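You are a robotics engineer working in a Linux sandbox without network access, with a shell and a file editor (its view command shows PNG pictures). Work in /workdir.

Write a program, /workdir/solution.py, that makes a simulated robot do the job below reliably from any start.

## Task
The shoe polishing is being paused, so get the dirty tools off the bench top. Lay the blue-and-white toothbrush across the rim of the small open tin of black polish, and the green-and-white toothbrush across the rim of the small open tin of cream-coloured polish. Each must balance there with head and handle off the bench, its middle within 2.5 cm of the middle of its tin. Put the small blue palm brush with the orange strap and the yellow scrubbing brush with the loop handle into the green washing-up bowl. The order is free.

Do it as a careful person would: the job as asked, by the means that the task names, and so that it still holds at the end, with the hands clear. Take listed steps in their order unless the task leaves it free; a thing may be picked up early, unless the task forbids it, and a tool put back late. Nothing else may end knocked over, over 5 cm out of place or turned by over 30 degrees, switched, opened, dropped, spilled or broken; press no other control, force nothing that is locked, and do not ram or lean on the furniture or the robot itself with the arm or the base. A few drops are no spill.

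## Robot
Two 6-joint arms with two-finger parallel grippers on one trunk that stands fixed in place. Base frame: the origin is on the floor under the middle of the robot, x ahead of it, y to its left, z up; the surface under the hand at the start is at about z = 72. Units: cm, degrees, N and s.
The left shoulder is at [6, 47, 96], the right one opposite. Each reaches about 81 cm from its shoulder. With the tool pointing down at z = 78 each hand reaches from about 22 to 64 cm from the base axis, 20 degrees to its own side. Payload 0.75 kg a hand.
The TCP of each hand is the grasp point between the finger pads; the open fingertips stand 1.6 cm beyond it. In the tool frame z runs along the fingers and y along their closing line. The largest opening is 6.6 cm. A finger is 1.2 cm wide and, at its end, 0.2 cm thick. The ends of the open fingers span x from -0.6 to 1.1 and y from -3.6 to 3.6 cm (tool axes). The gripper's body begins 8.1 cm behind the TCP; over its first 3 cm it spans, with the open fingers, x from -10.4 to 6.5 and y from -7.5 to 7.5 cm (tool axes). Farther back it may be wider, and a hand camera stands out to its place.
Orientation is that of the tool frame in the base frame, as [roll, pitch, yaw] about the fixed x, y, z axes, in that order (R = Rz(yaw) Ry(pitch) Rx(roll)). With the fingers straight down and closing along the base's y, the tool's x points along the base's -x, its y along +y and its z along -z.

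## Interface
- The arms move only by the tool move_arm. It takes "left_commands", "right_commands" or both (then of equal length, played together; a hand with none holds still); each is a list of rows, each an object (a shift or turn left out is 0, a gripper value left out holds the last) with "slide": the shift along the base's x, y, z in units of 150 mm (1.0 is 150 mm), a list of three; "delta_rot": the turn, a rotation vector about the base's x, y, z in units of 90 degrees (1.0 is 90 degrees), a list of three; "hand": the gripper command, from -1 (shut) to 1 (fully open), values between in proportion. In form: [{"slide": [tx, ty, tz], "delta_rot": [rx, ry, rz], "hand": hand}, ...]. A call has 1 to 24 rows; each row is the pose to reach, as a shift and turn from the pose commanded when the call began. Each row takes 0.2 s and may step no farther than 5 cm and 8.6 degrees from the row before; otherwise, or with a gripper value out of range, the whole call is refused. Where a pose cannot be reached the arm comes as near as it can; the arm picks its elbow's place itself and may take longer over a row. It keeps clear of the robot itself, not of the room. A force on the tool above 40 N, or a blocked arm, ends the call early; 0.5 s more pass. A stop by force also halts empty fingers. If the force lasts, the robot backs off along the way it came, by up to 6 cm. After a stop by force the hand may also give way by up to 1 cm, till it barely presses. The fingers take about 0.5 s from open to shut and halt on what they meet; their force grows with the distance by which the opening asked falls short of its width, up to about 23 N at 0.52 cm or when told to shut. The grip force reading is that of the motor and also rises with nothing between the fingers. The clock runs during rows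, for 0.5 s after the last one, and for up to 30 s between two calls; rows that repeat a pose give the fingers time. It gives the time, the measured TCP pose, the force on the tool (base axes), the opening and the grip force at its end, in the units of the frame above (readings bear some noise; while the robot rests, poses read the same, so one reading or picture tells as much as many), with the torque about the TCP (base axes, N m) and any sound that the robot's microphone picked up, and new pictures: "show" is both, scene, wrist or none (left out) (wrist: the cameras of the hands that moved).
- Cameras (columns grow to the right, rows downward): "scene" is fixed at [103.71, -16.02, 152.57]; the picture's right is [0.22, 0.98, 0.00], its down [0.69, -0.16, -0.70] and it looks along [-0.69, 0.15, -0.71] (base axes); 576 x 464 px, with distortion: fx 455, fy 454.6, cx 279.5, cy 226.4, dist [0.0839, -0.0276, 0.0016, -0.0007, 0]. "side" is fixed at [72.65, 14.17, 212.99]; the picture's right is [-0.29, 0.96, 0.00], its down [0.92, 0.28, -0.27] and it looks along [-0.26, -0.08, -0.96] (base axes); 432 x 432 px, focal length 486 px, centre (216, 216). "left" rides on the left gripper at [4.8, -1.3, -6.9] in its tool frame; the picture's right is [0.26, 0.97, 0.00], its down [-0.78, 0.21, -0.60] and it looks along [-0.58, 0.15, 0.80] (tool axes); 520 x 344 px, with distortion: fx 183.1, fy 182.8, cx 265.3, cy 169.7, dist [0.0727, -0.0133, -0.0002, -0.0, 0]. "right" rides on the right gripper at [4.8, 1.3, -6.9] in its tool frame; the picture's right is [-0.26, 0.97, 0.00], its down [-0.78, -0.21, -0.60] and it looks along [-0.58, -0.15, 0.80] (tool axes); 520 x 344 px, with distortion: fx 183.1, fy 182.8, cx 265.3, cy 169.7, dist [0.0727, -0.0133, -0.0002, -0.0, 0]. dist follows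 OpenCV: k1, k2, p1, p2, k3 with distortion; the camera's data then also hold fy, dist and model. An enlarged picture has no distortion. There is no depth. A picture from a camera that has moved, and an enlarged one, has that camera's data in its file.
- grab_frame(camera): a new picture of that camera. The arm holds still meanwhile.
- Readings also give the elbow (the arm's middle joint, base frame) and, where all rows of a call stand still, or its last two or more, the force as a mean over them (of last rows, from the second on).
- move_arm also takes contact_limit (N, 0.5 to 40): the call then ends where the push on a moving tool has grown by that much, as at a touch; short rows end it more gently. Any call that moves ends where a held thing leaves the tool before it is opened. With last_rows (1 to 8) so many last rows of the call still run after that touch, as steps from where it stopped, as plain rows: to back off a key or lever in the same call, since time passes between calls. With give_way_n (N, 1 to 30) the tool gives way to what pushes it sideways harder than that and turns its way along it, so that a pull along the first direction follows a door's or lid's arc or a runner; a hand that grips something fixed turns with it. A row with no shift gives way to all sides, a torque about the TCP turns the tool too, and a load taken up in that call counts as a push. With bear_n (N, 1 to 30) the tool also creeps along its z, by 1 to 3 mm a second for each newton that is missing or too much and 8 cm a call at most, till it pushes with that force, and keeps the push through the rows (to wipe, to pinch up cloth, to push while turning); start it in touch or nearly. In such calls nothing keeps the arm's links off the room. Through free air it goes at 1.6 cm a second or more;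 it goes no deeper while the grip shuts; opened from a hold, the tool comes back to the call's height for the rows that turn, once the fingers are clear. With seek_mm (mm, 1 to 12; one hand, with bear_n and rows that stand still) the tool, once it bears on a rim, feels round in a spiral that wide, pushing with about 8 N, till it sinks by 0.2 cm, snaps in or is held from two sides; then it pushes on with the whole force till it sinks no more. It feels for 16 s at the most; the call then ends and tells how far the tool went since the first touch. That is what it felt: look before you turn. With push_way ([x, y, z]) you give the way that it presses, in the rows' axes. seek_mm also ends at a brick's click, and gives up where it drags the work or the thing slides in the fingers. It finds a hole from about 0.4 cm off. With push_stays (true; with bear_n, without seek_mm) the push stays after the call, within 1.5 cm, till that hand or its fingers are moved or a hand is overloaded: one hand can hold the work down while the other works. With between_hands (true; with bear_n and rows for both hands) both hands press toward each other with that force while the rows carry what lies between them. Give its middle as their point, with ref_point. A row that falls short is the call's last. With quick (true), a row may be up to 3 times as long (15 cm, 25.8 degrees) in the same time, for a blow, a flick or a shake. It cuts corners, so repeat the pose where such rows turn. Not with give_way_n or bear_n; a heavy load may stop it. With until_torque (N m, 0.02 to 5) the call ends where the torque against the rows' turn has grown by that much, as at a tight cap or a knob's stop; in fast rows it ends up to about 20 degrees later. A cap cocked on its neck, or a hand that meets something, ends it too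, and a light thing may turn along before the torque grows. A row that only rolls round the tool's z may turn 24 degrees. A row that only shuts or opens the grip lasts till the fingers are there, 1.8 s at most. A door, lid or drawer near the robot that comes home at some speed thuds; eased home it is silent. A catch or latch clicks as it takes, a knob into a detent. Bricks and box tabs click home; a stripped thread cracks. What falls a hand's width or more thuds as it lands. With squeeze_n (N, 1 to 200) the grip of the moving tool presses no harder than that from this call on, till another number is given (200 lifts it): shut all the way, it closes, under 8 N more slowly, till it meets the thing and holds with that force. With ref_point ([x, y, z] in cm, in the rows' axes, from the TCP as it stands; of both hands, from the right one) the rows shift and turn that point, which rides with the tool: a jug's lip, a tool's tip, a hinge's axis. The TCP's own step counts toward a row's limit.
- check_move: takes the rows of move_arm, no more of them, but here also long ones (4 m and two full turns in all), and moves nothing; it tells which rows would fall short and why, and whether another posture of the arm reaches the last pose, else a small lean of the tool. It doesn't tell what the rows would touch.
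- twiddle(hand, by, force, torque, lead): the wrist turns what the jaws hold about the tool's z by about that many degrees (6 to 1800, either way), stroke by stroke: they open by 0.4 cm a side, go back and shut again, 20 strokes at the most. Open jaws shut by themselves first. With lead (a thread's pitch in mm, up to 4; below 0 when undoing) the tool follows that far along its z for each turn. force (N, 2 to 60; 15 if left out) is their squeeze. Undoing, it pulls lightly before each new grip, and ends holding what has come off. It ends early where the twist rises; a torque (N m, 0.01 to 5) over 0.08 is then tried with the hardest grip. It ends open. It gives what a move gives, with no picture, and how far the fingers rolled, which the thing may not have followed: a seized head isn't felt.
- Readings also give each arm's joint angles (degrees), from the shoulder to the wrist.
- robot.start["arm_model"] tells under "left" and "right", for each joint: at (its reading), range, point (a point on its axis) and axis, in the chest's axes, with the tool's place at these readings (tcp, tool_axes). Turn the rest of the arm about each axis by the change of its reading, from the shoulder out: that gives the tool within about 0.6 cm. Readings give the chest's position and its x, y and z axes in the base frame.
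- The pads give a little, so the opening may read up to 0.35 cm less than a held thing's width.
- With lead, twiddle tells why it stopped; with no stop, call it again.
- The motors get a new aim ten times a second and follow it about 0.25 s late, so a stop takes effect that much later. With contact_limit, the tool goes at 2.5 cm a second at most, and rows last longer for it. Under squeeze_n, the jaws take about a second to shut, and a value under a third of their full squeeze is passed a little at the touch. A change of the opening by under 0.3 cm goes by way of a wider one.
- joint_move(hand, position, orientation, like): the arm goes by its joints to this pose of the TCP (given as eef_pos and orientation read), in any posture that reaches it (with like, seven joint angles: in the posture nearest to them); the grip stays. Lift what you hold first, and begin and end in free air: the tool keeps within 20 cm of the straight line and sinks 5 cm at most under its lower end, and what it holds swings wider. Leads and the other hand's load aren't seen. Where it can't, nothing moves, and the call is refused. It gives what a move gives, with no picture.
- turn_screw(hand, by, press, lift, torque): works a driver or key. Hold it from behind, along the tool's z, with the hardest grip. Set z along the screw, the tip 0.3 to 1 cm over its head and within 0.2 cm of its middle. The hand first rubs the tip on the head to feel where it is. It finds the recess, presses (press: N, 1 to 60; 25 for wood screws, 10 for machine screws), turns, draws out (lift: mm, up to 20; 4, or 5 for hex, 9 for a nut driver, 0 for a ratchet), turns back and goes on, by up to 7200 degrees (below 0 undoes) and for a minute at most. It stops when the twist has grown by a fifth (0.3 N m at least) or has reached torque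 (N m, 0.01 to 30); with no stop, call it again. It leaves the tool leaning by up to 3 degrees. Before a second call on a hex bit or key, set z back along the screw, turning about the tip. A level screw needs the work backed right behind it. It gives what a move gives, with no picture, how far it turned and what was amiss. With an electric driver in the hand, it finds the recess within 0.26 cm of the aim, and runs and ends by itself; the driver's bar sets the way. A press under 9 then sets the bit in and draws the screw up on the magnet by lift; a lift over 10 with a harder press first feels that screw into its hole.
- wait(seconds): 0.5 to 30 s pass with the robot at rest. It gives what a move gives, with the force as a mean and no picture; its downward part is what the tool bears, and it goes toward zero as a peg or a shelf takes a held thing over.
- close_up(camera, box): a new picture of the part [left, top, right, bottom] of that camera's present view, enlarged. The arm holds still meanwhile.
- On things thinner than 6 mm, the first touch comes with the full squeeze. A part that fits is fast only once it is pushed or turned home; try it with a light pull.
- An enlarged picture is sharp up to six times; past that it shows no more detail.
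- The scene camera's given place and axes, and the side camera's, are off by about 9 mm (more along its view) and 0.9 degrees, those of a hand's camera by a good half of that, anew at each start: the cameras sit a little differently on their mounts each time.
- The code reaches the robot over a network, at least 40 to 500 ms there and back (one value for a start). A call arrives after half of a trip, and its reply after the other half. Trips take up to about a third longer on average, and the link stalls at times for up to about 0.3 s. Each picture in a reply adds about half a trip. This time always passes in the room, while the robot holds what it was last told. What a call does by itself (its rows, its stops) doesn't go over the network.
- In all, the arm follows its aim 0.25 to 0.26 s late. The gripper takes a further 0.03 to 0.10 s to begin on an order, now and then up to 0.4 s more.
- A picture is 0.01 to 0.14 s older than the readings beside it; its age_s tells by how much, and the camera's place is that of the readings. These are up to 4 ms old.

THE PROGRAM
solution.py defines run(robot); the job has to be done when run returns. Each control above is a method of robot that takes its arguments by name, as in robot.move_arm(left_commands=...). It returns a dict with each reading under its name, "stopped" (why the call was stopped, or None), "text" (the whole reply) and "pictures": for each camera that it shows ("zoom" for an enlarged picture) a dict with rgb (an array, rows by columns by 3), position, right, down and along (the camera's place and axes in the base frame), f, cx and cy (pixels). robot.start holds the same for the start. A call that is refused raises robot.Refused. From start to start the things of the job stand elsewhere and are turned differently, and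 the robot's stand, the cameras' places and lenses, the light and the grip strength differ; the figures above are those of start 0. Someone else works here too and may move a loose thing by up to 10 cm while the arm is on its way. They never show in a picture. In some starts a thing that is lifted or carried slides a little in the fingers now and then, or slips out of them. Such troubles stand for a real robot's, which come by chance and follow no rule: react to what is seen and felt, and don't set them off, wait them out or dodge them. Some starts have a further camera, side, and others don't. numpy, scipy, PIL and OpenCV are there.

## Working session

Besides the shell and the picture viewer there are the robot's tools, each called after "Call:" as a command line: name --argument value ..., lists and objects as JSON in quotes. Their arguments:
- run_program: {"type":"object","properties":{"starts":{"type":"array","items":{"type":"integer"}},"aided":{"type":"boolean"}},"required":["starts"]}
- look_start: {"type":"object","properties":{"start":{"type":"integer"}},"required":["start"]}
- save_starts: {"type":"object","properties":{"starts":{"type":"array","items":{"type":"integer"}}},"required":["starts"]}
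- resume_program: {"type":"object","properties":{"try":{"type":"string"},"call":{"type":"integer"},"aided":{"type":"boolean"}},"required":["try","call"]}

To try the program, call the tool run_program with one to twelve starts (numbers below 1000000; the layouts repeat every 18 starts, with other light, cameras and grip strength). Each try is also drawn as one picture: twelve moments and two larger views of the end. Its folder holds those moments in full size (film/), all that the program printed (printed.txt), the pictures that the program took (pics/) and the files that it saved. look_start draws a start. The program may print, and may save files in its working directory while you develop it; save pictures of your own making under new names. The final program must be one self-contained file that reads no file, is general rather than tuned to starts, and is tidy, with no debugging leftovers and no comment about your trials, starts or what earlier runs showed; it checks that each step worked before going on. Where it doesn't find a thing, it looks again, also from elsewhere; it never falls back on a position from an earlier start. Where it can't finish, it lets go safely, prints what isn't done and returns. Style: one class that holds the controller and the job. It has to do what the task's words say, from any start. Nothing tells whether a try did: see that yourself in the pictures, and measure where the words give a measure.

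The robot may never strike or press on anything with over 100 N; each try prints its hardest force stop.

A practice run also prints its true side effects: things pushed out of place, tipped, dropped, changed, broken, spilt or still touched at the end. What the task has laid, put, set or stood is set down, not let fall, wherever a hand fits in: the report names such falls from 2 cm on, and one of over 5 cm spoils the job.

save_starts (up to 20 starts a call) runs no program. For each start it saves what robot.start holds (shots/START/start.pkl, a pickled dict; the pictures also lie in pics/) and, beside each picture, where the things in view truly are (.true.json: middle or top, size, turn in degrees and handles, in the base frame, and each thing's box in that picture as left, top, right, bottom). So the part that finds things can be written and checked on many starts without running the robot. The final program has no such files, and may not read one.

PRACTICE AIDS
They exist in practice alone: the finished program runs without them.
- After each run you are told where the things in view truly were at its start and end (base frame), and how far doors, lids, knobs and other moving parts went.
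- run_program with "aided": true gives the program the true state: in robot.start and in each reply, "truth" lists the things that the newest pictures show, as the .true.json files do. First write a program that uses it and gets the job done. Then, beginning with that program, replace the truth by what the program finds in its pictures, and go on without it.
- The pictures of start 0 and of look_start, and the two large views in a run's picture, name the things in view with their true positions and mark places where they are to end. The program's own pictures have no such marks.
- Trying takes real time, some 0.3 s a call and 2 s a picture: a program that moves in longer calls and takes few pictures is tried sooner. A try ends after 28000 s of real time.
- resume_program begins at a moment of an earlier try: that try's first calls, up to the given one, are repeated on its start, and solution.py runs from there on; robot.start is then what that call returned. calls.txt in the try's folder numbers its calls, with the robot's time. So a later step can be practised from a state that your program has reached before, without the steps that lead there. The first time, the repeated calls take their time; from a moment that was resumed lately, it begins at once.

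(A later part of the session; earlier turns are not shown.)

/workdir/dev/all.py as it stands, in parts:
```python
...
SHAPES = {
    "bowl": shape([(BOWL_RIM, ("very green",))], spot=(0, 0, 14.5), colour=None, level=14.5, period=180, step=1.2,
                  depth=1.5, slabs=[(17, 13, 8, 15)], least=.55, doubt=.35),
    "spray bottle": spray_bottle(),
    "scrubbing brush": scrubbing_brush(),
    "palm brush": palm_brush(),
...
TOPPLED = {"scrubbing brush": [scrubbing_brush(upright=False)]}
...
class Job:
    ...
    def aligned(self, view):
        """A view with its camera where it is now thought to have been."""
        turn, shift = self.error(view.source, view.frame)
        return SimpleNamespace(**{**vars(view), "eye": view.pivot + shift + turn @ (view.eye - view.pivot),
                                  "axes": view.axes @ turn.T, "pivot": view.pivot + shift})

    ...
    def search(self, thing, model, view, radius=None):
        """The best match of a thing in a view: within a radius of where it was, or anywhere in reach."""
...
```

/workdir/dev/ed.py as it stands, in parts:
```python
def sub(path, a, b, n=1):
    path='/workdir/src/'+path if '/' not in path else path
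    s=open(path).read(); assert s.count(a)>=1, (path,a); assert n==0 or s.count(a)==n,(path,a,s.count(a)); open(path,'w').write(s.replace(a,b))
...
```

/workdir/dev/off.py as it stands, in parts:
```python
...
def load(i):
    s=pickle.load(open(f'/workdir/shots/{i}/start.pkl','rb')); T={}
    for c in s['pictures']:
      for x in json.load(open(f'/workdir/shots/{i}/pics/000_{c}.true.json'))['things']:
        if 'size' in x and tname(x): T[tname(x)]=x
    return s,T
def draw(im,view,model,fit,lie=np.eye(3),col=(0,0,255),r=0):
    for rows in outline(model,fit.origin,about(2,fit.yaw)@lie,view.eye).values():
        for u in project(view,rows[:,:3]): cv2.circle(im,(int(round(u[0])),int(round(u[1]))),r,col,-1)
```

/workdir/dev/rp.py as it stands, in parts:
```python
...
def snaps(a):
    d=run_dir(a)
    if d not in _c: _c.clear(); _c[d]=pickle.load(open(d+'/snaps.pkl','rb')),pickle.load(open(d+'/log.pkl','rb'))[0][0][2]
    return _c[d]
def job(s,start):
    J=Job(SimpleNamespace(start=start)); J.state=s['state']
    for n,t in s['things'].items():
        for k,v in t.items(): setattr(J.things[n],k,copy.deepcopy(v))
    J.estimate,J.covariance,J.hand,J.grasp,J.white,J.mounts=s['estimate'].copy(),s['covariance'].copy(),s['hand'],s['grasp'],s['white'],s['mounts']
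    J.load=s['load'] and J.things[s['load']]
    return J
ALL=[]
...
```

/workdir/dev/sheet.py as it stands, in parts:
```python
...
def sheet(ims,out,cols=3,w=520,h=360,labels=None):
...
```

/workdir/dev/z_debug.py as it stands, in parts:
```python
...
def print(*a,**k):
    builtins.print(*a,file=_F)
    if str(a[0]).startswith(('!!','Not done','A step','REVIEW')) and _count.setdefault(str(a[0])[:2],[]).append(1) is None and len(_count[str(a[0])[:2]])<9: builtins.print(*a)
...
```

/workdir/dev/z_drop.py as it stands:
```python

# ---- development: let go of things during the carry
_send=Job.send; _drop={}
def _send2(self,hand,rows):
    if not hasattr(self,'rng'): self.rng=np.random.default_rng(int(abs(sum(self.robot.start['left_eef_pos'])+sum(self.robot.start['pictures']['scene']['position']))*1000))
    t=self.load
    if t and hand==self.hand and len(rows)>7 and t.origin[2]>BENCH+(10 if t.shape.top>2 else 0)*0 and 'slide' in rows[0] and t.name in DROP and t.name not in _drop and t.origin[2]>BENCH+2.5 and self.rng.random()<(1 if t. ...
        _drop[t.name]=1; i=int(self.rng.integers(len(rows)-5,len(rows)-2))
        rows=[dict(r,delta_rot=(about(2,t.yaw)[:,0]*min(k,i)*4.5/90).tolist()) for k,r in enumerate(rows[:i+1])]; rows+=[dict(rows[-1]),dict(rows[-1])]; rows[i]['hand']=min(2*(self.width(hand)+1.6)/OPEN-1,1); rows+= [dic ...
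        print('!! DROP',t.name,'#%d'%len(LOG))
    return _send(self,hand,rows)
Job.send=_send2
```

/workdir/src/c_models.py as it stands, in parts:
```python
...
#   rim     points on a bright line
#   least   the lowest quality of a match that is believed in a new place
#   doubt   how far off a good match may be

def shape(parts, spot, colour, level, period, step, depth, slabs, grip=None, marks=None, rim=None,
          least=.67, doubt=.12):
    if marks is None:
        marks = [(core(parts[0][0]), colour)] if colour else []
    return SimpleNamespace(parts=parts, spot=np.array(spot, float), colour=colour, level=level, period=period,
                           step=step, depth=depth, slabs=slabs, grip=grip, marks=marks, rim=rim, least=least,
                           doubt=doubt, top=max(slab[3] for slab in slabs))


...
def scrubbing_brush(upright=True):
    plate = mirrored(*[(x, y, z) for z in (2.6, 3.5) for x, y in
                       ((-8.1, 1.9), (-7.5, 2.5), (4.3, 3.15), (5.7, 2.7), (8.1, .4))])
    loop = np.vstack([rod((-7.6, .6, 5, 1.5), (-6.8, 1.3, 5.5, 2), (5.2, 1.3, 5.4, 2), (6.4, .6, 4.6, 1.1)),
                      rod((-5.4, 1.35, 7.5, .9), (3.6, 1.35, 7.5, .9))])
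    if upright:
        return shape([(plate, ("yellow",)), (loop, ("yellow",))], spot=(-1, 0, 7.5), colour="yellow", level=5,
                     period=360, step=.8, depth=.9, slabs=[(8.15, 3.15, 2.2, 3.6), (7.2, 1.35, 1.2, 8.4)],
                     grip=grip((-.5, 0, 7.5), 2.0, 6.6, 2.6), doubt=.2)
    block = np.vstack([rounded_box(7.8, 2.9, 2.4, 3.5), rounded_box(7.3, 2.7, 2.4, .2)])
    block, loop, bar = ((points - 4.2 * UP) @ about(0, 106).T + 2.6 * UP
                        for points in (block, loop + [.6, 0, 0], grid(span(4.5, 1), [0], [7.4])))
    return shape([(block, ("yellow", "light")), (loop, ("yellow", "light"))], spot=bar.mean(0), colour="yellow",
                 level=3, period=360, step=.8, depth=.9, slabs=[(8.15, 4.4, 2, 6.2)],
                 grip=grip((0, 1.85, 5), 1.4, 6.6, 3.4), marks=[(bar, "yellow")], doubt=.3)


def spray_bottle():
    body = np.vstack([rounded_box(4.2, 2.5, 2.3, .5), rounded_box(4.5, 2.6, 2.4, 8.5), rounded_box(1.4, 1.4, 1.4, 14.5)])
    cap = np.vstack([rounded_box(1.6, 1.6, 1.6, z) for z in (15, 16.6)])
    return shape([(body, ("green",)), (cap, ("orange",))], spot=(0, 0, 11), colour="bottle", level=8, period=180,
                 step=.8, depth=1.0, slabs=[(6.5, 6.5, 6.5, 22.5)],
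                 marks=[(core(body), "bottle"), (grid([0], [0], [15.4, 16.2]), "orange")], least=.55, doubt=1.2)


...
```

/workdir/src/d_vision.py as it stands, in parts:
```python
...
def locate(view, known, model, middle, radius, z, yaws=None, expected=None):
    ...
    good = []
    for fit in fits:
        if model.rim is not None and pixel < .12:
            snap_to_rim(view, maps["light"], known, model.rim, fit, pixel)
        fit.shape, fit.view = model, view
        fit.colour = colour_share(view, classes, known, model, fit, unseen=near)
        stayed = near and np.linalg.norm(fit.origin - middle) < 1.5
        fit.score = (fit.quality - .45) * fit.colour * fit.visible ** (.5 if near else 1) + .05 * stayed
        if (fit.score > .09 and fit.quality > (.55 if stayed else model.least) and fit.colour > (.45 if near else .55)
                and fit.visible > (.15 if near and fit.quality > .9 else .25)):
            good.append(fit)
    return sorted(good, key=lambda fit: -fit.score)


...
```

```bash
cd /workdir; cat dev/z_debug.py; cat dev/rp.py; cat dev/build.py; grep -n -i -E "see|trouble|fail|plan" runs/012_start8/dbg.txt | cut -c1-220 | sed -n 1,90p
```

```text
# ---- development logging
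import pickle, traceback, functools, time
np.set_printoptions(suppress=True, precision=2, linewidth=220)
import builtins; _count={}
_F=open('dbg.txt','w',buffering=1)
def print(*a,**k):
    builtins.print(*a,file=_F)
    if str(a[0]).startswith(('!!','Not done','A step','REVIEW')) and _count.setdefault(str(a[0])[:2],[]).append(1) is None and len(_count[str(a[0])[:2]])<9: builtins.print(*a)
LOG=[]; TRUE={}; NOTES=[]
_N={'washing up bowl':'bowl','blue palm brush':'palm brush','scrubbing brush':'scrubbing brush','tin of black polish':'black tin','tin of clear polish':'cream tin','shoe cleaner spray':'spray bottle'}
def _truth(r):
    for x in r.get('truth') or []:
        n=_N.get(x['name']) or (('blue toothbrush' if x['centre'][1]>0 else 'green toothbrush') if x['name']=='toothbrush' else None)
        if n and 'centre' in x: TRUE[n]=x
class Proxy:
    def __init__(s,r): s.r=r; s.start=r.start; s.Refused=r.Refused; LOG.append(('start',{},r.start)); _truth(r.start)
    def __getattr__(s,n):
        def call(**kw):
            r=getattr(s.r,n)(**kw); LOG.append((n,kw,r)); _truth(r)
            if n=='move_arm' and (VERBOSE or r['stopped']):
                h='left' if 'left_commands' in kw else 'right'; rows=kw[h+'_commands']
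                print('      #%d t%.1f %s n%d d%s ->%s F%s w%.2f %s'%(len(LOG)-1,r['t'],h[0],len(rows),np.array(rows[-1].get('slide',[0,0,0]))*15,r[h+'_eef_pos'],r[h+'_ft_force'],r[h+'_gripper_width'],r['stopped'] or ''))
            return r
        return call
VERBOSE=True
def _wrap(name,after):
    f=getattr(Job,name)
    @functools.wraps(f)
    def g(self,*a,**k):
        try: r=f(self,*a,**k)
        except (RuntimeError,LookupError) as e:
            if not getattr(e,'told',0): e.told=1; print('!! #%d'%(len(LOG)-1),name,('slipped' if name=='send' else 'lost') if isinstance(e,LookupError) else '',getattr(e.args[0],'name',e))
            raise
        if after: after(self,r,*a,**k)
        return r
    setattr(Job,name,g)
def _err(t):
    x=TRUE.get(t.name)
    return '' if not x else 'err %s %.0f tilt %s z %s'%(t.origin[:2]-x['centre'][:2],wrap(t.yaw-x['yaw'],t.shape.period or 1),x.get('tilt'),x['foot_top_z'])
def _note(self,t,view,ok): NOTES.append((len(LOG)-1,view.source,view.eye,view.axes,t.name,None if t.origin is None else t.origin.copy(),t.yaw,t.lie,ok))
def _reg(self,r,t,fit,may_have_moved):
    view=fit.view
    if may_have_moved or not r: print('  #%d seen'%(len(LOG)-1),view.source,t.name+('' if fit.shape is SHAPES[t.name] else ' TOPPLED'),fit.origin,'%.0f q%.2f v%.2f c%.2f'%(fit.yaw,fit.quality,fit.visible,fit.colour),'' if r else 'GATED',_err(t),self.estimate[self.slots[view.source]])
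    NOTES.append((len(LOG)-1,view.source,view.eye,view.axes,t.name,fit.origin.copy(),fit.yaw,getattr(fit,'lie',np.eye(3)),may_have_moved))
_wrap('register',_reg)
_wrap('search',lambda s,r,t,m,v,*a,**k: r or t.name=='spray bottle' or print('  #%d NOT SEEN'%(len(LOG)-1),v.source,t.name,a))
def _load(s,v,cam):
    if s.load:
        print('  #%d load'%(len(LOG)-1),cam,'at',s.load.origin,'w',s.width(s.hand),_err(s.load)); _note(s,s.load,s.aligned(v),False)
_wrap('grab',_load)
def _plan(s,p,t): print('!! no plan',t.name) if not p else print('PLAN',t.name,p.hand,p.goal and p.goal.name,'cost %.1f take %.1f'%(p.cost,p.grasp.cost),p.grasp.tcp,p.grasp.axes[:,2],p.origin,'%.0f'%p.yaw)
_wrap('plan',_plan)
_wrap('spot_for_load',lambda s,p,g: print('  spot cost %.1f'%p.cost,p.origin,'%.0f'%p.yaw))
_wrap('lower',lambda s,r,*a,**k: print('  #%d touch'%(len(LOG)-1),r))
_wrap('pick',lambda s,r,*a: print('  picked, width',s.width(s.hand)))
_wrap('put_away',lambda s,r,t: print('== #%d'%(len(LOG)-1),t.name,'done' if t.done else 'NOT DONE','t',s.state['t'],'cpu %.0f'%time.process_time()))
_wrap('review',lambda s,r: print('REVIEW',[n for n in GOALS if not s.things[n].done]))
for _n in ('send','place','find','recover','set_down'): _wrap(_n,None)
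def run(robot):
    try: Job(Proxy(robot)).run()
    except Exception: print('!!',traceback.format_exc())
    pickle.dump((LOG,NOTES),open('log.pkl','wb'))
import copy
SNAPS=[]
def _snap(name):
    f=getattr(Job,name)
    def g(self,*a,**k):
        st={k2:v for k2,v in self.state.items() if k2 not in ('pictures','text','truth')}
        view=[x for x in a if hasattr(x,'rgb')][0]
        SNAPS.append(dict(call=len(LOG)-1,fn=name,thing=(a[0].name if name=='search' else self.load.name),radius=(a[3] if len(a)>3 else k.get('radius')),toppled=a[1] is not SHAPES[a[0].name],view=view,state=st,
          things={n:{k3:copy.deepcopy(v) for k3,v in vars(t).items() if k3!='shape'} for n,t in self.things.items()},estimate=self.estimate.copy(),covariance=self.covariance.copy(),hand=self.hand,load=self.load and self.load.name,grasp=copy.deepcopy(self.grasp),white=self.white,mounts=self.mounts,truth=copy.deepcopy(TRUE)))
        return f(self,*a,**k)
    setattr(Job,name,g)
_snap('search')
_run=run
def run(robot):
    _run(robot); pickle.dump(SNAPS,open('snaps.pkl','wb'))
"""replay of logged searches"""
import off
from off import *
import glob,copy
def run_dir(a): return sorted(glob.glob(f'/workdir/runs/{a}*'))[-1] if not glob.glob(f'/workdir/runs/{a}') else f'/workdir/runs/{a}'
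_c={}
def snaps(a):
    d=run_dir(a)
    if d not in _c: _c.clear(); _c[d]=pickle.load(open(d+'/snaps.pkl','rb')),pickle.load(open(d+'/log.pkl','rb'))[0][0][2]
    return _c[d]
def job(s,start):
    J=Job(SimpleNamespace(start=start)); J.state=s['state']
    for n,t in s['things'].items():
        for k,v in t.items(): setattr(J.things[n],k,copy.deepcopy(v))
    J.estimate,J.covariance,J.hand,J.grasp,J.white,J.mounts=s['estimate'].copy(),s['covariance'].copy(),s['hand'],s['grasp'],s['white'],s['mounts']
    J.load=s['load'] and J.things[s['load']]
    return J
ALL=[]
_cs=off.colour_share
def _share(view,classes,known,model,fit,unseen):
    ALL.append(fit); return _cs(view,classes,known,model,fit,unseen)
off.colour_share=_share
if __name__=='__main__':
    ims=[];lab=[]
    for a in sys.argv[1:]:
        if ':' in a: d,a=a.split(':')
        S,start=snaps(d)
        for s in [s for s in S if s['call']==int(a) and s['thing']!='spray bottle'][:1]:
            J=job(s,start); t=J.things[s['thing']]; ALL.clear(); f=J.search(t,TOPPLED[t.name][0] if s.get('toppled') else SHAPES[t.name],s['view'],s['radius']); v=J.aligned(s['view']); k=J.unhidden(v,t)
            im=v.rgb[:,:,::-1].copy(); im[k==0]=im[k==0]//2+[70,0,70]; x=s['truth'].get(t.name)
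            print(d,a,t.name,'FOUND' if f else 'none',['%s %.0f q%.2f v%.2f c%.2f'%(g.origin[:2]-x['centre'][:2],wrap(g.yaw-x['yaw'],t.shape.period or 1),g.quality,g.visible,g.colour) for g in ALL])
            for g in ALL[::-1]: draw(im,v,g.shape,g,np.eye(3),(0,0,255) if g is f else (0,255,255),1)
            ims.append(im); lab.append(d+' #'+a)
    sheet(ims,'/workdir/dev/a.png',3,520,344,lab)
import sys
s=''.join(open(f'/workdir/src/{n}.py').read() for n in ('a_head','b_geom','c_models','d_vision','e_plan','f_job'))
if 'debug' in sys.argv: s+=open('/workdir/dev/z_debug.py').read()
if 'drop' in sys.argv: s+='\nDROP=%r\n'%sys.argv[sys.argv.index('drop')+1].split(',')+open('/workdir/dev/z_drop.py').read()
open('/workdir/solution.py','w').write(s); compile(s,'s','exec'); print(s.count('\n'),'lines')
1:  #0 seen scene bowl [36.89  6.19 72.  ] 1 q0.78 v1.00 c1.00  err [0.09 0.69] 0 tilt 0 z [72.0, 87.0] [0. 0. 0. 0. 0. 0.]
2:  #0 seen scene scrubbing brush [ 33.06 -35.52  72.  ] 269 q0.87 v1.00 c0.91  err [1.46 0.88] 0 tilt 0 z [72.0, 80.4] [0. 0. 0. 0. 0. 0.]
3:  #0 seen scene palm brush [27.7  36.12 72.  ] 154 q0.82 v1.00 c0.99  err [-0.2   0.92] 4 tilt 0 z [72.0, 74.9] [0. 0. 0. 0. 0. 0.]
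4:  #0 seen scene blue toothbrush [36.61 45.27 72.  ] 272 q0.86 v1.00 c1.00  err [-0.29  1.47] 2 tilt 0 z [72.0, 73.7] [0. 0. 0. 0. 0. 0.]
5:  #0 seen scene green toothbrush [ 42.21 -36.09  72.  ] 271 q0.73 v1.00 c0.86  err [1.51 1.01] 1 tilt 0 z [72.0, 73.7] [0. 0. 0. 0. 0. 0.]
6:  #0 seen scene black tin [52.7  37.44 72.  ] 0 q0.76 v1.00 c0.94  err [0.1  1.24] 0 tilt 0 z [72.0, 74.0] [0. 0. 0. 0. 0. 0.]
7:  #0 seen scene cream tin [ 50.22 -19.73  72.  ] 0 q0.89 v1.00 c1.00  err [1.22 1.07] 0 tilt 0 z [72.0, 74.0] [0. 0. 0. 0. 0. 0.]
10:  #4 seen right spray bottle [ 58.14 -47.08  72.  ] 110 q0.68 v1.00 c0.87  err [ 1.14 -1.08] 0 tilt 0 z [72.0, 94.5] [ 1.77 -1.59  0.59  0.06  0.08  0.  ]
11:PLAN palm brush left bowl cost 2.0 take 0.4 [-0.36  0.    1.96] [ 0.28 -0.   -0.96] [44.84  5.53 72.5 ] 1
14:  #7 seen left palm brush [28.32 35.31 72.  ] 152 q0.88 v1.00 c0.97  err [0.47 0.03] 2 tilt 0 z [72.0, 74.9] [-1.18 -1.02 -0.51  0.07 -0.11  0.  ]
16:  #9 seen left palm brush [28.3  35.28 72.  ] 152 q0.88 v1.00 c0.99  err [0.42 0.06] 2 tilt 0 z [72.0, 74.9] [-1.1  -0.91 -0.24  0.08 -0.1   0.02]
33:  #22 seen scene bowl [36.82  5.62 72.  ] 2 q0.77 v0.73 c1.00  err [0.39 0.05] 0 tilt 0 z [72.0, 87.0] [-0.72  0.01 -0.25 -0.06 -0.12 -0.03]
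48:  #35 seen left palm brush [45.    5.65 72.5 ] -1 q0.93 v1.00 c0.94  err [0.2  0.05] 0 tilt 0 z [72.4, 75.3] [-0.9  -0.78 -0.13  0.04 -0.05  0.02]
50:PLAN scrubbing brush right bowl cost 4.2 take 0.4 [-0.1  0.   7.2] [ 0.28  0.   -0.96] [32.69  5.44 72.5 ] 46
56:  #41 seen right scrubbing brush [ 31.98 -36.66  72.  ] 270 q0.91 v0.69 c0.99  err [ 0.48 -0.24] 0 tilt 0 z [72.0, 80.4] [ 1.8  -1.54  0.53  0.09  0.06 -0.01]
58:  #43 NOT SEEN right scrubbing brush (14,)
64:  #48 seen right scrubbing brush [ 30.18 -30.74  72.  ] 271 q0.93 v0.73 c1.00  err [ 0.68 -0.64] 0 tilt 0 z [72.0, 80.4] [ 1.63 -1.4   0.47  0.07  0.05 -0.  ]
65:PLAN scrubbing brush right bowl cost 4.4 take 0.4 [-0.1  0.   7.2] [ 0.28  0.   -0.96] [32.64  5.41 72.5 ] 46
68:  #51 seen right scrubbing brush [ 29.93 -30.6   72.  ] 270 q0.90 v0.67 c0.92  err [ 0.51 -0.53] -0 tilt 0 z [72.0, 80.4] [ 1.71 -1.27  0.58  0.06  0.02 -0.  ]
70:  #53 seen right scrubbing brush [ 29.82 -30.32  72.  ] 272 q0.87 v0.67 c0.98  err [ 0.39 -0.33] 0 tilt 0 z [72.0, 80.4] [ 2.3  -1.31  0.41  0.07 -0.04  0.  ]
90:  #68 NOT SEEN right scrubbing brush (18,)
91:  #68 NOT SEEN right scrubbing brush (18,)
93:  #75 NOT SEEN scene scrubbing brush (None,)
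94:  #75 NOT SEEN scene scrubbing brush (None,)
95:  #75 NOT SEEN scene scrubbing brush (None,)
96:  #75 NOT SEEN scene scrubbing brush (None,)
97:  #75 NOT SEEN scene scrubbing brush (None,)
98:  #75 NOT SEEN scene scrubbing brush (None,)
99:  #75 NOT SEEN side scrubbing brush (None,)
100:  #75 NOT SEEN side scrubbing brush (None,)
101:  #75 NOT SEEN side scrubbing brush (None,)
102:  #75 seen side scrubbing brush [ 76.32 -28.7   72.  ] 354 q0.86 v0.73 c0.75  err [123.97 -33.52] 23 tilt 106 z [-2.1, 7.3] [ 0.51 -0.43  0.15  0.19  0.23  0.02]
103:PLAN scrubbing brush right bowl cost 41.6 take 25.1 [-0.4   0.09  7.02] [ 0.74  0.12 -0.66] [41.56  5.65 72.5 ] 1
108:  #80 NOT SEEN right scrubbing brush (14,)
109:  #80 seen right scrubbing brush TOPPLED [ 75.86 -42.14  72.  ] 94 q0.75 v0.35 c0.58  err [123.56 -46.94] 124 tilt 106 z [-2.1, 7.3] [ 1.56 -0.88  0.27  0.02 -0.01  0.  ]
111:!! no plan scrubbing brush
117:  #86 NOT SEEN right scrubbing brush (18,)
118:  #86 NOT SEEN right scrubbing brush (18,)
120:  #93 NOT SEEN scene scrubbing brush (None,)
121:  #93 NOT SEEN scene scrubbing brush (None,)
122:  #93 NOT SEEN scene scrubbing brush (None,)
123:  #93 NOT SEEN scene scrubbing brush (None,)
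124:  #93 NOT SEEN scene scrubbing brush (None,)
125:  #93 NOT SEEN scene scrubbing brush (None,)
126:  #93 NOT SEEN side scrubbing brush (None,)
127:  #93 NOT SEEN side scrubbing brush (None,)
128:  #93 NOT SEEN side scrubbing brush (None,)
129:  #93 seen side scrubbing brush [ 76.2  -28.75  72.  ] 355 q0.86 v0.73 c0.73  err [123.9  -33.55] 26 tilt 106 z [-2.1, 7.3] [ 0.51 -0.44  0.14  0.19  0.23  0.02]
130:PLAN scrubbing brush right bowl cost 37.3 take 20.7 [-0.4   0.09  7.02] [ 0.74  0.12 -0.66] [41.52  5.65 72.5 ] 1
135:  #98 NOT SEEN right scrubbing brush (14,)
136:  #98 NOT SEEN right scrubbing brush (14,)
143:  #104 NOT SEEN right scrubbing brush (18,)
144:  #104 seen right scrubbing brush [ 76.04 -29.52  72.  ] 358 q0.59 v1.00 c0.45  err [123.89 -33.67] 27 tilt 106 z [-2.1, 7.3] [ 1.52 -0.8   0.43  0.01  0.02  0.  ]
145:PLAN scrubbing brush right bowl cost 37.1 take 20.5 [-0.4   0.09  7.02] [ 0.74  0.12 -0.66] [41.51  5.62 72.5 ] 1
150:  #109 NOT SEEN right scrubbing brush (14,)
151:  #109 seen right scrubbing brush TOPPLED [ 75.62 -41.95  72.  ] 94 q0.72 v0.37 c0.55  err [123.32 -46.75] 124 tilt 106 z [-2.1, 7.3] [ 1.89 -0.93 -0.12  0.02  0.03  0.  ]
153:!! no plan scrubbing brush
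159:  #115 NOT SEEN right scrubbing brush (18,)
160:  #115 NOT SEEN right scrubbing brush (18,)
162:  #122 NOT SEEN scene scrubbing brush (None,)
163:  #122 NOT SEEN scene scrubbing brush (None,)
164:  #122 NOT SEEN scene scrubbing brush (None,)
165:  #122 NOT SEEN scene scrubbing brush (None,)
166:  #122 NOT SEEN scene scrubbing brush (None,)
167:  #122 NOT SEEN scene scrubbing brush (None,)
168:  #122 NOT SEEN side scrubbing brush (None,)
169:  #122 NOT SEEN side scrubbing brush (None,)
170:  #122 NOT SEEN side scrubbing brush (None,)
171:  #122 seen side scrubbing brush [ 76.25 -28.81  72.  ] 354 q0.86 v0.73 c0.74  err [123.95 -33.61] 25 tilt 106 z [-2.1, 7.3] [ 0.49 -0.44  0.12  0.18  0.23  0.04]
172:PLAN scrubbing brush right bowl cost 38.2 take 21.6 [-0.4   0.09  7.02] [ 0.74  0.12 -0.66] [41.48  5.62 72.5 ] 1
177:  #127 NOT SEEN right scrubbing brush (14,)
178:  #127 seen right scrubbing brush TOPPLED [ 75.66 -42.31  72.  ] 93 q0.75 v0.35 c0.59  err [123.36 -47.11] 124 tilt 106 z [-2.1, 7.3] [ 1.32 -0.65 -0.09  0.01  0.01  0.  ]
181:PLAN blue toothbrush left black tin cost 0.0 take 0.0 [-1.9  0.   1.6] [ 0.  0. -1.] [52.92 35.82 74.  ] 260
188:  #134 seen left blue toothbrush [36.82 44.3  72.  ] 270 q0.87 v0.78 c1.00  err [0.2  0.29] 0 tilt 0 z [72.0, 73.7] [-1.22 -1.35  0.19  0.09 -0.08  0.  ]
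190:  #136 seen left blue toothbrush [36.92 44.06 72.  ] 270 q0.86 v0.71 c1.00  err [0.09 0.28] 0 tilt 0 z [72.0, 73.7] [-1.3  -0.85  0.31  0.15 -0.06 -0.  ]
207:  #149 seen left black tin [52.68 36.39 72.  ] 0 q0.81 v0.71 c0.84  err [0.18 0.24] 0 tilt 0 z [72.0, 74.0] [-1.1  -0.95  0.29  0.17 -0.02  0.  ]
222:  #162 seen left blue toothbrush [51.73 36.27 74.  ] -100 q0.83 v0.73 c1.00  err [0.13 0.47] 0 tilt 4 z [73.9, 75.7] [-1.08 -0.93  0.29  0.16 -0.02  0.  ]
224:PLAN green toothbrush right cream tin cost 0.0 take 0.0 [-1.3  0.   1.6] [ 0.  0. -1.] [ 49.61 -21.28  74.  ] 280
228:  #166 seen right green toothbrush [ 40.5  -37.57  72.  ] 271 q0.86 v0.91 c1.00  err [ 0.25 -0.18] 0 tilt 0 z [72.0, 73.7] [ 1.35 -1.88 -0.23  0.13  0.03 -0.01]
230:  #168 seen right green toothbrush [ 40.83 -37.22  72.  ] 271 q0.83 v0.81 c1.00  err [ 0.17 -0.15] 0 tilt 0 z [72.0, 73.7] [ 1.57 -1.55 -0.41  0.16 -0.01 -0.  ]
247:  #181 seen right cream tin [ 49.11 -20.58  72.  ] -0 q0.90 v0.49 c1.00  err [0.26 0.1 ] -0 tilt 0 z [72.0, 74.0] [ 1.29 -1.53 -0.39  0.17 -0.1   0.  ]
261:  #193 seen right green toothbrush [ 49.21 -21.46  74.  ] -80 q0.73 v0.81 c0.99  err [ 0.11 -0.36] -0 tilt 4 z [73.9, 75.7] [ 1.27 -1.5  -0.38  0.16 -0.09  0.  ]
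264:  #200 seen side bowl [36.84  5.15 72.  ] 0 q0.87 v1.00 c1.00  err [-0.02 -0.07] 0 tilt 0 z [72.0, 87.0] [ 0.48 -0.34  0.12  0.13  0.33  0.01]
265:  #200 NOT SEEN scene palm brush (14,)
266:  #200 NOT SEEN scene palm brush (14,)
267:  #200 NOT SEEN scene palm brush (14,)
268:  #200 seen side palm brush [44.87  5.66 72.5 ] -1 q0.91 v1.00 c1.00  err [0.09 0.03] 0 tilt 0 z [72.4, 75.3] [ 0.47 -0.34  0.13  0.13  0.32  0.02]
269:  #200 NOT SEEN scene black tin (14,)
270:  #200 NOT SEEN side black tin (14,)
271:  #200 seen side black tin [52.71 36.74 72.  ] -0 q0.81 v0.76 c1.00  err [0.12 0.25] -0 tilt 0 z [72.0, 74.0] [ 0.44 -0.34  0.09  0.14  0.32 -0.08]
```

```bash
cd /workdir/dev; export OMP_NUM_THREADS=1; cat > tmpv.py <<'E'
from rp import *
S,start=snaps('012_start8')
ims=[];lab=[]
for s in S:
    if s['thing']=='scrubbing brush' and s['call'] in (75,80,104):
        J=job(s,start); t=J.things[s['thing']]; ALL.clear(); f=J.search(t,TOPPLED[t.name][0] if s.get('toppled') else SHAPES[t.name],s['view'],s['radius'])
        if f:
            v=J.aligned(s['view']); im=v.rgb[:,:,::-1].copy(); draw(im,v,f.shape,f,np.eye(3),(0,0,255),1); ims.append(im); lab.append(str(s['call']))
sheet(ims,'/workdir/dev/a.png',3,520,400,lab)
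E
python3 tmpv.py
```

```text
(no output)
```

View /workdir/dev/a.png

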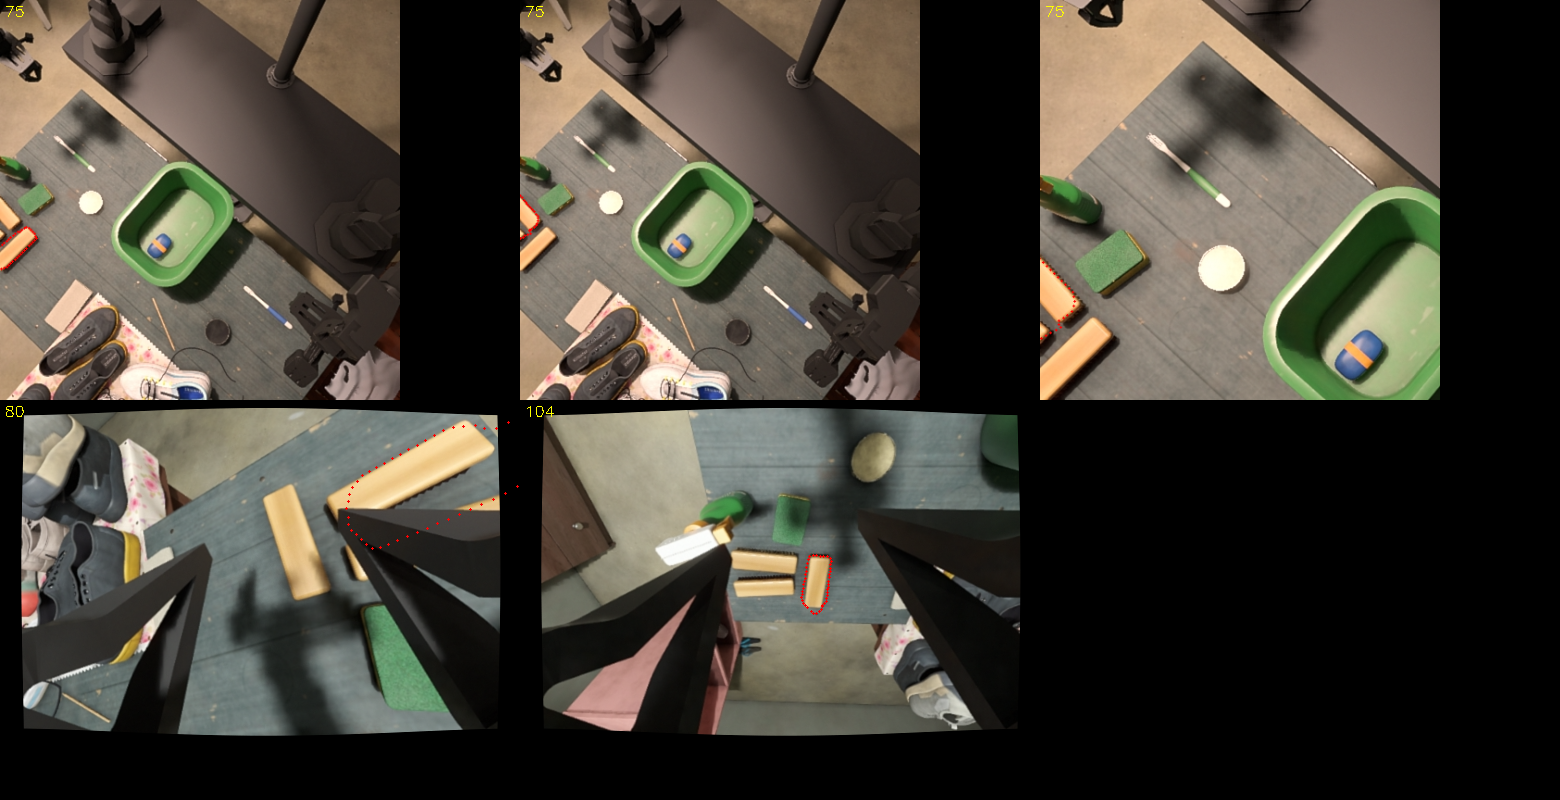

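```bash
cd /workdir; python3 - <<'E'
import json,glob,collections,numpy as np
d=collections.defaultdict(list)
for s in range(18):
    seen={}
    for f in glob.glob(f'shots/{s}/pics/*.true.json'):
        j=json.load(open(f)); j=j if isinstance(j,list) else j.get('things',j)
        for x in j:
            if 'centre' in x: seen[(x['name'],round(x['centre'][0]),round(x['centre'][1]))]=x
    for k,x in seen.items(): d[k[0]].append(x['centre'][:3])
for n,v in d.items():
    v=np.array(v); print(n,len(v),v.min(0).round(),v.max(0).round())
E
grep -h "seen.*scrubbing" runs/00[6-9]*/dbg.txt | grep -o "q[0-9.]* v[0-9.]* c[0-9.]*" | python3 -c "
import sys,numpy as np
a=np.array([[float(w[1:]) for w in l.split()] for l in sys.stdin]); print(len(a)); print(np.percentile(a,[0,1,3,10,50],axis=0))"
```

```text
toothbrush 36 [ 36. -44.  73.] [52. 44. 73.]
tin of black polish 18 [48. 21. 73.] [59. 45. 73.]
tin of clear polish 18 [ 49. -35.  73.] [ 68. -15.  73.]
blue palm brush 18 [27. 22. 73.] [38. 40. 73.]
washing up bowl 18 [ 34. -13.  80.] [46.  6. 80.]
scrubbing brush 18 [ 28. -48.  76.] [ 44. -23.  76.]
shoe cleaner spray trigger 4 [ 56. -53.  90.] [ 61. -43.  90.]
bamboo lacing stick 4 [62. 18. 72.] [62. 18. 72.]
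163
[[0.62   0.47   0.84  ]
 [0.7262 0.5762 0.8648]
 [0.78   0.6    0.9   ]
 [0.83   0.65   0.942 ]
 [0.91   0.78   1.    ]]
```

```bash
cd /workdir; grep -h " seen " runs/009*/dbg.txt runs/01[12]*/dbg.txt | python3 -c "
import sys,re,collections,numpy as np
d=collections.defaultdict(list)
for l in sys.stdin:
    m=re.search(r'seen (\w+) ([a-z ]+?( TOPPLED)?) \[.*q([\d.]+) v([\d.]+) c([\d.]+) (GATED)? err \[(.*?)\]',l)
    if not m or m[7]: continue
    e=np.hypot(*map(float,m[8].split()))
    d[m[2],bool(e<4)].append([float(m[4]),float(m[5]),float(m[6])])
for k in sorted(d):
    a=np.array(d[k]); print(k,len(a),'q',np.sort(a[:,0])[:4],'c',np.sort(a[:,2])[:6] if k[1] else np.sort(a[:,2])[-6:])"
```

```text
('black tin', True) 73 q [0.7  0.71 0.74 0.76] c [0.67 0.71 0.72 0.72 0.73 0.73]
('blue toothbrush', False) 2 q [0.85 0.85] c [1. 1.]
('blue toothbrush', True) 127 q [0.74 0.77 0.77 0.77] c [0.73 0.75 0.96 0.96 0.97 0.98]
('bowl', True) 119 q [0.58 0.59 0.64 0.64] c [1. 1. 1. 1. 1. 1.]
('cream tin', True) 74 q [0.8  0.8  0.84 0.86] c [0.89 0.9  0.92 0.93 0.95 0.96]
('green toothbrush', True) 126 q [0.61 0.64 0.68 0.71] c [0.71 0.71 0.76 0.78 0.78 0.8 ]
('palm brush', False) 3 q [0.84 0.86 0.86] c [0.98 0.98 0.99]
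('palm brush', True) 133 q [0.71 0.76 0.77 0.78] c [0.8  0.88 0.9  0.91 0.91 0.92]
('scrubbing brush', False) 16 q [0.59 0.61 0.65 0.66] c [0.75 0.75 0.76 0.84 0.9  0.94]
('scrubbing brush', True) 127 q [0.72 0.74 0.77 0.77] c [0.81 0.84 0.87 0.87 0.89 0.9 ]
('scrubbing brush TOPPLED', False) 16 q [0.59 0.59 0.6  0.6 ] c [0.89 0.91 0.91 0.97 1.   1.  ]
('scrubbing brush TOPPLED', True) 20 q [0.65 0.7  0.7  0.71] c [0.99 1.   1.   1.   1.   1.  ]
('spray bottle', True) 18 q [0.6  0.65 0.66 0.67] c [0.87 0.87 0.87 0.87 0.87 0.87]
```

```bash
cd /workdir; python3 - <<'E'
import json,glob,collections,numpy as np
d=collections.defaultdict(dict)
for s in range(18):
    for f in glob.glob(f'shots/{s}/pics/*.true.json'):
        j=json.load(open(f)); j=j if isinstance(j,list) else j.get('things',j)
        for x in j:
            if 'centre' in x:
                c=x['centre']; d[x['name']][s,c[1]>0]=round(np.hypot(c[0]-6,abs(c[1])-47))
for n,v in d.items(): print(n,sorted(v.values())[-5:])
E
cat dev/ed.py; cat dev/fin.py; cat dev/an.py
```

```text
toothbrush [45, 46, 46, 46, 48]
tin of black polish [51, 52, 53, 53, 59]
tin of clear polish [62, 63, 64, 64, 65]
blue palm brush [33, 34, 34, 36, 37]
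washing up bowl [58, 58, 58, 58, 59]
scrubbing brush [33, 35, 35, 36, 40]
shoe cleaner spray trigger [50, 50, 55, 55]
bamboo lacing stick [63, 63, 63, 63]
def sub(path, a, b, n=1):
    path='/workdir/src/'+path if '/' not in path else path
    s=open(path).read(); assert s.count(a)>=1, (path,a); assert n==0 or s.count(a)==n,(path,a,s.count(a)); open(path,'w').write(s.replace(a,b))
def between(path, a, b, new):
    path='/workdir/src/'+path if '/' not in path else path
    s=open(path).read(); i=s.index(a); j=s.index(b,i) if b else len(s); open(path,'w').write(s[:i]+new+s[j:])
from off import *
import glob,re
for pat in sys.argv[1:]:
  for d in sorted(glob.glob(f'/workdir/runs/{pat}*'),key=lambda s:(s.split('_')[0],int(s.split('start')[1]))):
    L,N=pickle.load(open(d+'/log.pkl','rb')); T={}
    for k,(n,kw,r) in enumerate(L):
        for x in r.get('truth') or []:
            if 'centre' in x and tname(x): T[tname(x)]=x
    s=''
    for n in ('blue toothbrush','green toothbrush'):
        e=(np.array(T[GOALS[n]]['centre'])-T[n]['centre'])@about(2,T[n]['yaw']); s+='  %s tilt %2d'%(e[:2],T[n]['tilt'])
    F=max(np.linalg.norm(r[h+'_ft_force']) for n,kw,r in L for h in SIDE if h+'_ft_force' in r)
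    print(d.split('/')[-1],s,'F %.0f'%F)
from off import *
import glob,re
for pat in sys.argv[1:]:
  for d in sorted(glob.glob(f'/workdir/runs/{pat}*'),key=lambda s:(s.split('_')[0],int(s.split('start')[1]))):
    L,N=pickle.load(open(d+'/log.pkl','rb')); print('---',d.split('/')[-1]); last={}
    for k,(n,kw,r) in enumerate(L):
        for x in r.get('truth') or []:
            nm=tname(x) if 'centre' in x else None
            if nm is None and x['name'] in('sponge','bamboo lacing stick'): nm=x['name']
            if not nm: continue
            if nm in last:
                k0,y=last[nm]; dd=np.array(x['centre'])-y['centre']
                lift=max(x['foot_top_z'][0],y['foot_top_z'][0])>72.2 if 'foot_top_z' in x else 0
                if np.linalg.norm(dd)>(1 if nm in GOALS else .29) and not(nm in GOALS and lift): print('   moved',nm,'#%d-%d'%(k0,k),dd,'yaw %.0f'%wrap(x.get('yaw',0)-y.get('yaw',0)))
            last[nm]=(k,x)
    txt=open(d+'/dbg.txt').read().splitlines()
    print('   touch',[round(float(l.split()[-1]),1) if l.split()[-1]!='None' else None for l in txt if ' touch ' in l])
    print('   plans',[re.search(r'cost \S+ take \S+',l).group(0)[5:].replace(' take ','/') for l in txt if l.startswith('PLAN')])
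    for l in txt:
        m=re.search(r' load .* at \[(.*?)\].* err \[(.*?)\] (\S+) tilt (\S+) z \[(.*?),',l)
        if m:
            at=[float(v) for v in m.group(1).split()]; e=[float(v) for v in m.group(2).split()]; dz=float(m.group(5))-at[2]
            if np.hypot(*e)>.8 or abs(dz)>1.2 or float(m.group(4))>13: print('  ',l[:150])
        if l.startswith('!!') or 'stopped' in l: print('  ',l[:170])
```

```bash
cd /workdir/dev; python3 - <<'E'
from ed import *
sub('c_models.py',"""#   least   the lowest quality of a match that is believed in a new place
""","""#   least   the lowest edge quality and colour share of a match that is believed in a new place
""")
sub('c_models.py',"least=.67, doubt=.12","least=(.67, .55), doubt=.12")
sub('c_models.py',"least=.55","least=(.55, .55)",2)
sub('c_models.py',"2.0, 6.6, 2.6), doubt=.2)","2.0, 6.6, 2.6), least=(.67, .79), doubt=.2)")
sub('c_models.py','marks=[(bar, "yellow")], doubt=.3)','marks=[(bar, "yellow")], least=(.67, .88), doubt=.3)')
sub('d_vision.py',"""        if (fit.score > .09 and fit.quality > (.55 if stayed else model.least) and fit.colour > (.45 if near else .55)
                and fit.visible > (.15 if near and fit.quality > .9 else .25)):
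""","""        quality, colour = model.least
        if (fit.score > .09 and fit.quality > (.55 if stayed else quality) and fit.colour > colour - .1 * near
                and fit.visible > (.15 if near and fit.quality > .9 else .25)):
""")
E
cd ..; for s in 10 14 16; do echo == $s; grep -E "PLAN scrub|TOPPLED|spot cost|touch|picked|load|!!|DROP" runs/012_start$s/dbg.txt | cut -c1-200 | sed -n 5,32p; done
```

```text
== 10
  spot cost 2.6 [32.18 -0.27 72.5 ] 208
  #32 touch -0.13541065183474643
PLAN scrubbing brush right bowl cost 2.7 take 0.4 [-0.9  0.   7.2] [-0.28  0.   -0.96] [41.18 -0.66 72.5 ] 238
  #50 touch None
  picked, width 2.2
  spot cost 2.5 [41.27 -0.57 72.5 ] 238
!! DROP scrubbing brush #54
!! #54 send slipped scrubbing brush
PLAN scrubbing brush right bowl cost 5.7 take 3.5 [-0.9  0.   7.2] [-0.28  0.   -0.96] [41.29 -0.57 72.5 ] 238
  #61 seen right scrubbing brush TOPPLED [ 38.13 -36.43  72.  ] 220 q0.85 v0.81 c1.00  err [0.53 0.37] -0 tilt 106 z [69.9, 79.3] [ 0.04 -0.16  3.01 -0.03  0.03  0.02]
!! #61 pick  the scrubbing brush has moved
PLAN scrubbing brush right bowl cost 5.2 take 0.1 [-0.3   1.85  5.2 ] [ 0.  0. -1.] [35.35  0.71 72.5 ] 193
  #64 seen right scrubbing brush TOPPLED [ 38.22 -36.65  72.  ] 220 q0.72 v0.81 c1.00  err [0.62 0.19] -0 tilt 106 z [69.9, 79.3] [-0.32 -0.31  2.57 -0.03 -0.01  0.03]
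  #66 seen right scrubbing brush TOPPLED [ 37.92 -36.9   72.  ] 220 q0.80 v0.65 c1.00  err [0.49 0.06] -0 tilt 106 z [69.9, 79.3] [-0.37 -0.24  2.6  -0.01  0.01  0.04]
  #74 touch None
  picked, width 3.71
  spot cost 4.3 [35.33  0.67 72.5 ] 193
  #81 load scene at [35.07  0.57 88.77] w 3.63 err [ 0.27 -0.23] -1 tilt 98 z [87.2, 95.8]
  spot cost 3.8 [35.29  0.67 72.5 ] 193
  #91 touch 2.1160347831052064
  #95 seen right scrubbing brush TOPPLED [36.53 -0.41 72.5 ] 212 q0.71 v0.88 c1.00  err [ 0.93 -0.01] 2 tilt 83 z [71.4, 80.5] [-0.43 -0.22  2.23  0.01  0.02  0.02]
  #109 touch 0.008444468791822146
  picked, width 1.31
  spot cost 0.0 [52.04 20.17 74.  ] 260
  #115 load left at [52.05 20.04 79.39] w 1.31 err [ 0.35 -0.06] -0 tilt 24 z [76.6, 85.7]
  spot cost 0.0 [51.97 20.36 74.  ] 260
  #127 touch -0.0515417653387118
  #146 touch 0.0005657066955251366
== 14
  spot cost 3.8 [33.54 -2.65 72.5 ] 62
  #35 touch 0.06583127156966384
PLAN scrubbing brush right bowl cost 2.3 take 0.4 [-0.1  0.   7.2] [ 0.28  0.   -0.96] [44.   -1.29 72.5 ] 47
!! #46 pick  the scrubbing brush has moved
PLAN scrubbing brush right bowl cost 2.2 take 0.4 [-0.1  0.   7.2] [ 0.28  0.   -0.96] [44.09 -0.84 72.5 ] 47
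  #59 touch None
  picked, width 2.2
  spot cost 1.8 [44.07 -0.84 72.5 ] 47
!! DROP scrubbing brush #63
!! #63 send slipped scrubbing brush
  #67 seen right scrubbing brush TOPPLED [ 56.68 -35.24  72.  ] 150 q0.76 v1.00 c1.00  err [ 0.38 -0.84] 179 tilt 108 z [69.7, 80.6] [ 2.73  1.89 -0.66 -0.22 -0.11  0.1 ]
PLAN scrubbing brush right bowl cost 5.7 take 0.1 [-0.27  1.85  5.24] [-0.14  0.   -0.99] [33.57 -1.18 72.5 ] 272
  #70 seen right scrubbing brush TOPPLED [ 57.03 -34.35  72.  ] 150 q0.71 v0.80 c1.00  err [0.53 0.07] 180 tilt 108 z [69.7, 80.6] [ 3.8   1.48  0.54 -0.22 -0.03  0.09]
  #72 seen right scrubbing brush TOPPLED [ 57.45 -34.87  72.  ] 150 q0.65 v0.69 c1.00  err [ 0.69 -0.16] 180 tilt 108 z [69.7, 80.6] [ 3.19  1.5   0.62 -0.24 -0.03  0.07]
  #79 touch None
  picked, width 3.64
  spot cost 7.9 [33.62 -1.19 72.5 ] 272
  #87 load scene at [33.72 -1.1  90.95] w 3.66 err [0.02 2.  ] -179 tilt 96 z [89.8, 99.4]
  spot cost 6.7 [33.57 -1.17 72.5 ] 272
  #97 touch 1.4903262330234668
  #101 seen right scrubbing brush TOPPLED [31.63 -3.72 72.5 ] 265 q0.70 v0.60 c1.00  err [-0.16 -0.42] -180 tilt 120 z [72.2, 82.8] [ 2.57  1.2   0.55 -0.12 -0.01  0.03]
  #119 touch -0.026031818092604908
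  picked, width 1.24
  spot cost 0.0 [54.52 40.17 74.  ] 270
  #126 load left at [54.68 40.1  79.23] w 1.24 err [0.28 0.  ] -1 tilt 5 z [79.2, 81.0]
  spot cost 0.0 [54.49 40.15 74.  ] 270
  #134 touch -0.04509533046741865
!! #142 pick  the green toothbrush has moved
== 16
  spot cost 1.1 [31.91  6.71 72.5 ] 299
  #31 touch 0.0006651837588833587
PLAN scrubbing brush right bowl cost 2.2 take 2.2 [-0.85 -0.06  7.15] [-0.14 -0.17 -0.98] [34.68 -2.36 72.5 ] 224
  #48 touch None
  picked, width 2.23
  spot cost 0.1 [34.74 -2.11 72.5 ] 223
!! DROP scrubbing brush #52
!! #52 send slipped scrubbing brush
  #56 seen right scrubbing brush TOPPLED [ 33.61 -22.    72.  ] 264 q0.80 v0.75 c1.00  err [0.91 0.1 ] 2 tilt 106 z [69.9, 79.3] [ 1.87  0.04 -0.34 -0.08 -0.11  0.04]
PLAN scrubbing brush right bowl cost 7.8 take 1.0 [0.36 1.85 5.06] [-0.41  0.   -0.91] [32.91  3.93 72.5 ] 283
  #60 seen right scrubbing brush TOPPLED [ 32.22 -21.49  72.  ] 266 q0.75 v0.92 c1.00  err [0.08 0.5 ] 2 tilt 106 z [69.9, 79.3] [ 2.28 -0.03 -0.16  0.02 -0.1   0.02]
  #62 seen right scrubbing brush TOPPLED [ 32.55 -21.77  72.  ] 265 q0.70 v0.84 c1.00  err [0.13 0.4 ] 2 tilt 106 z [69.9, 79.3] [ 1.67 -0.31 -0.32  0.07 -0.15  0.03]
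  #67 touch None
  picked, width 3.67
  spot cost 7.3 [32.8   3.98 72.5 ] 283
  #74 load scene at [32.89  4.13 91.01] w 3.54 err [0.69 1.13] -3 tilt 89 z [88.4, 100.3]
  spot cost 9.0 [32.87  4.52 72.5 ] 284
  #84 touch 2.400977060790609
!! #88 place lost scrubbing brush
  #92 seen right scrubbing brush TOPPLED [33.81  3.15 72.5 ] -90 q0.77 v1.00 c1.00  err [1.3  1.05] -4 tilt 114 z [69.4, 82.5] [ 1.29 -0.27 -0.17  0.04 -0.07  0.02]
  #105 touch -0.000738798362206694
  picked, width 1.29
  spot cost 0.0 [52.52 29.29 74.  ] 260
  #111 load left at [52.56 29.25 79.34] w 1.29 err [0.56 0.65] -0 tilt 9 z [79.2, 81.2]
  spot cost 0.0 [52.39 29.36 74.  ] 260
  #121 touch -0.03809849839667834
  #138 touch -0.05163184982949076
  picked, width 1.22
```

```bash
cd /workdir; python3 dev/build.py debug
```

```text
1426 lines
```

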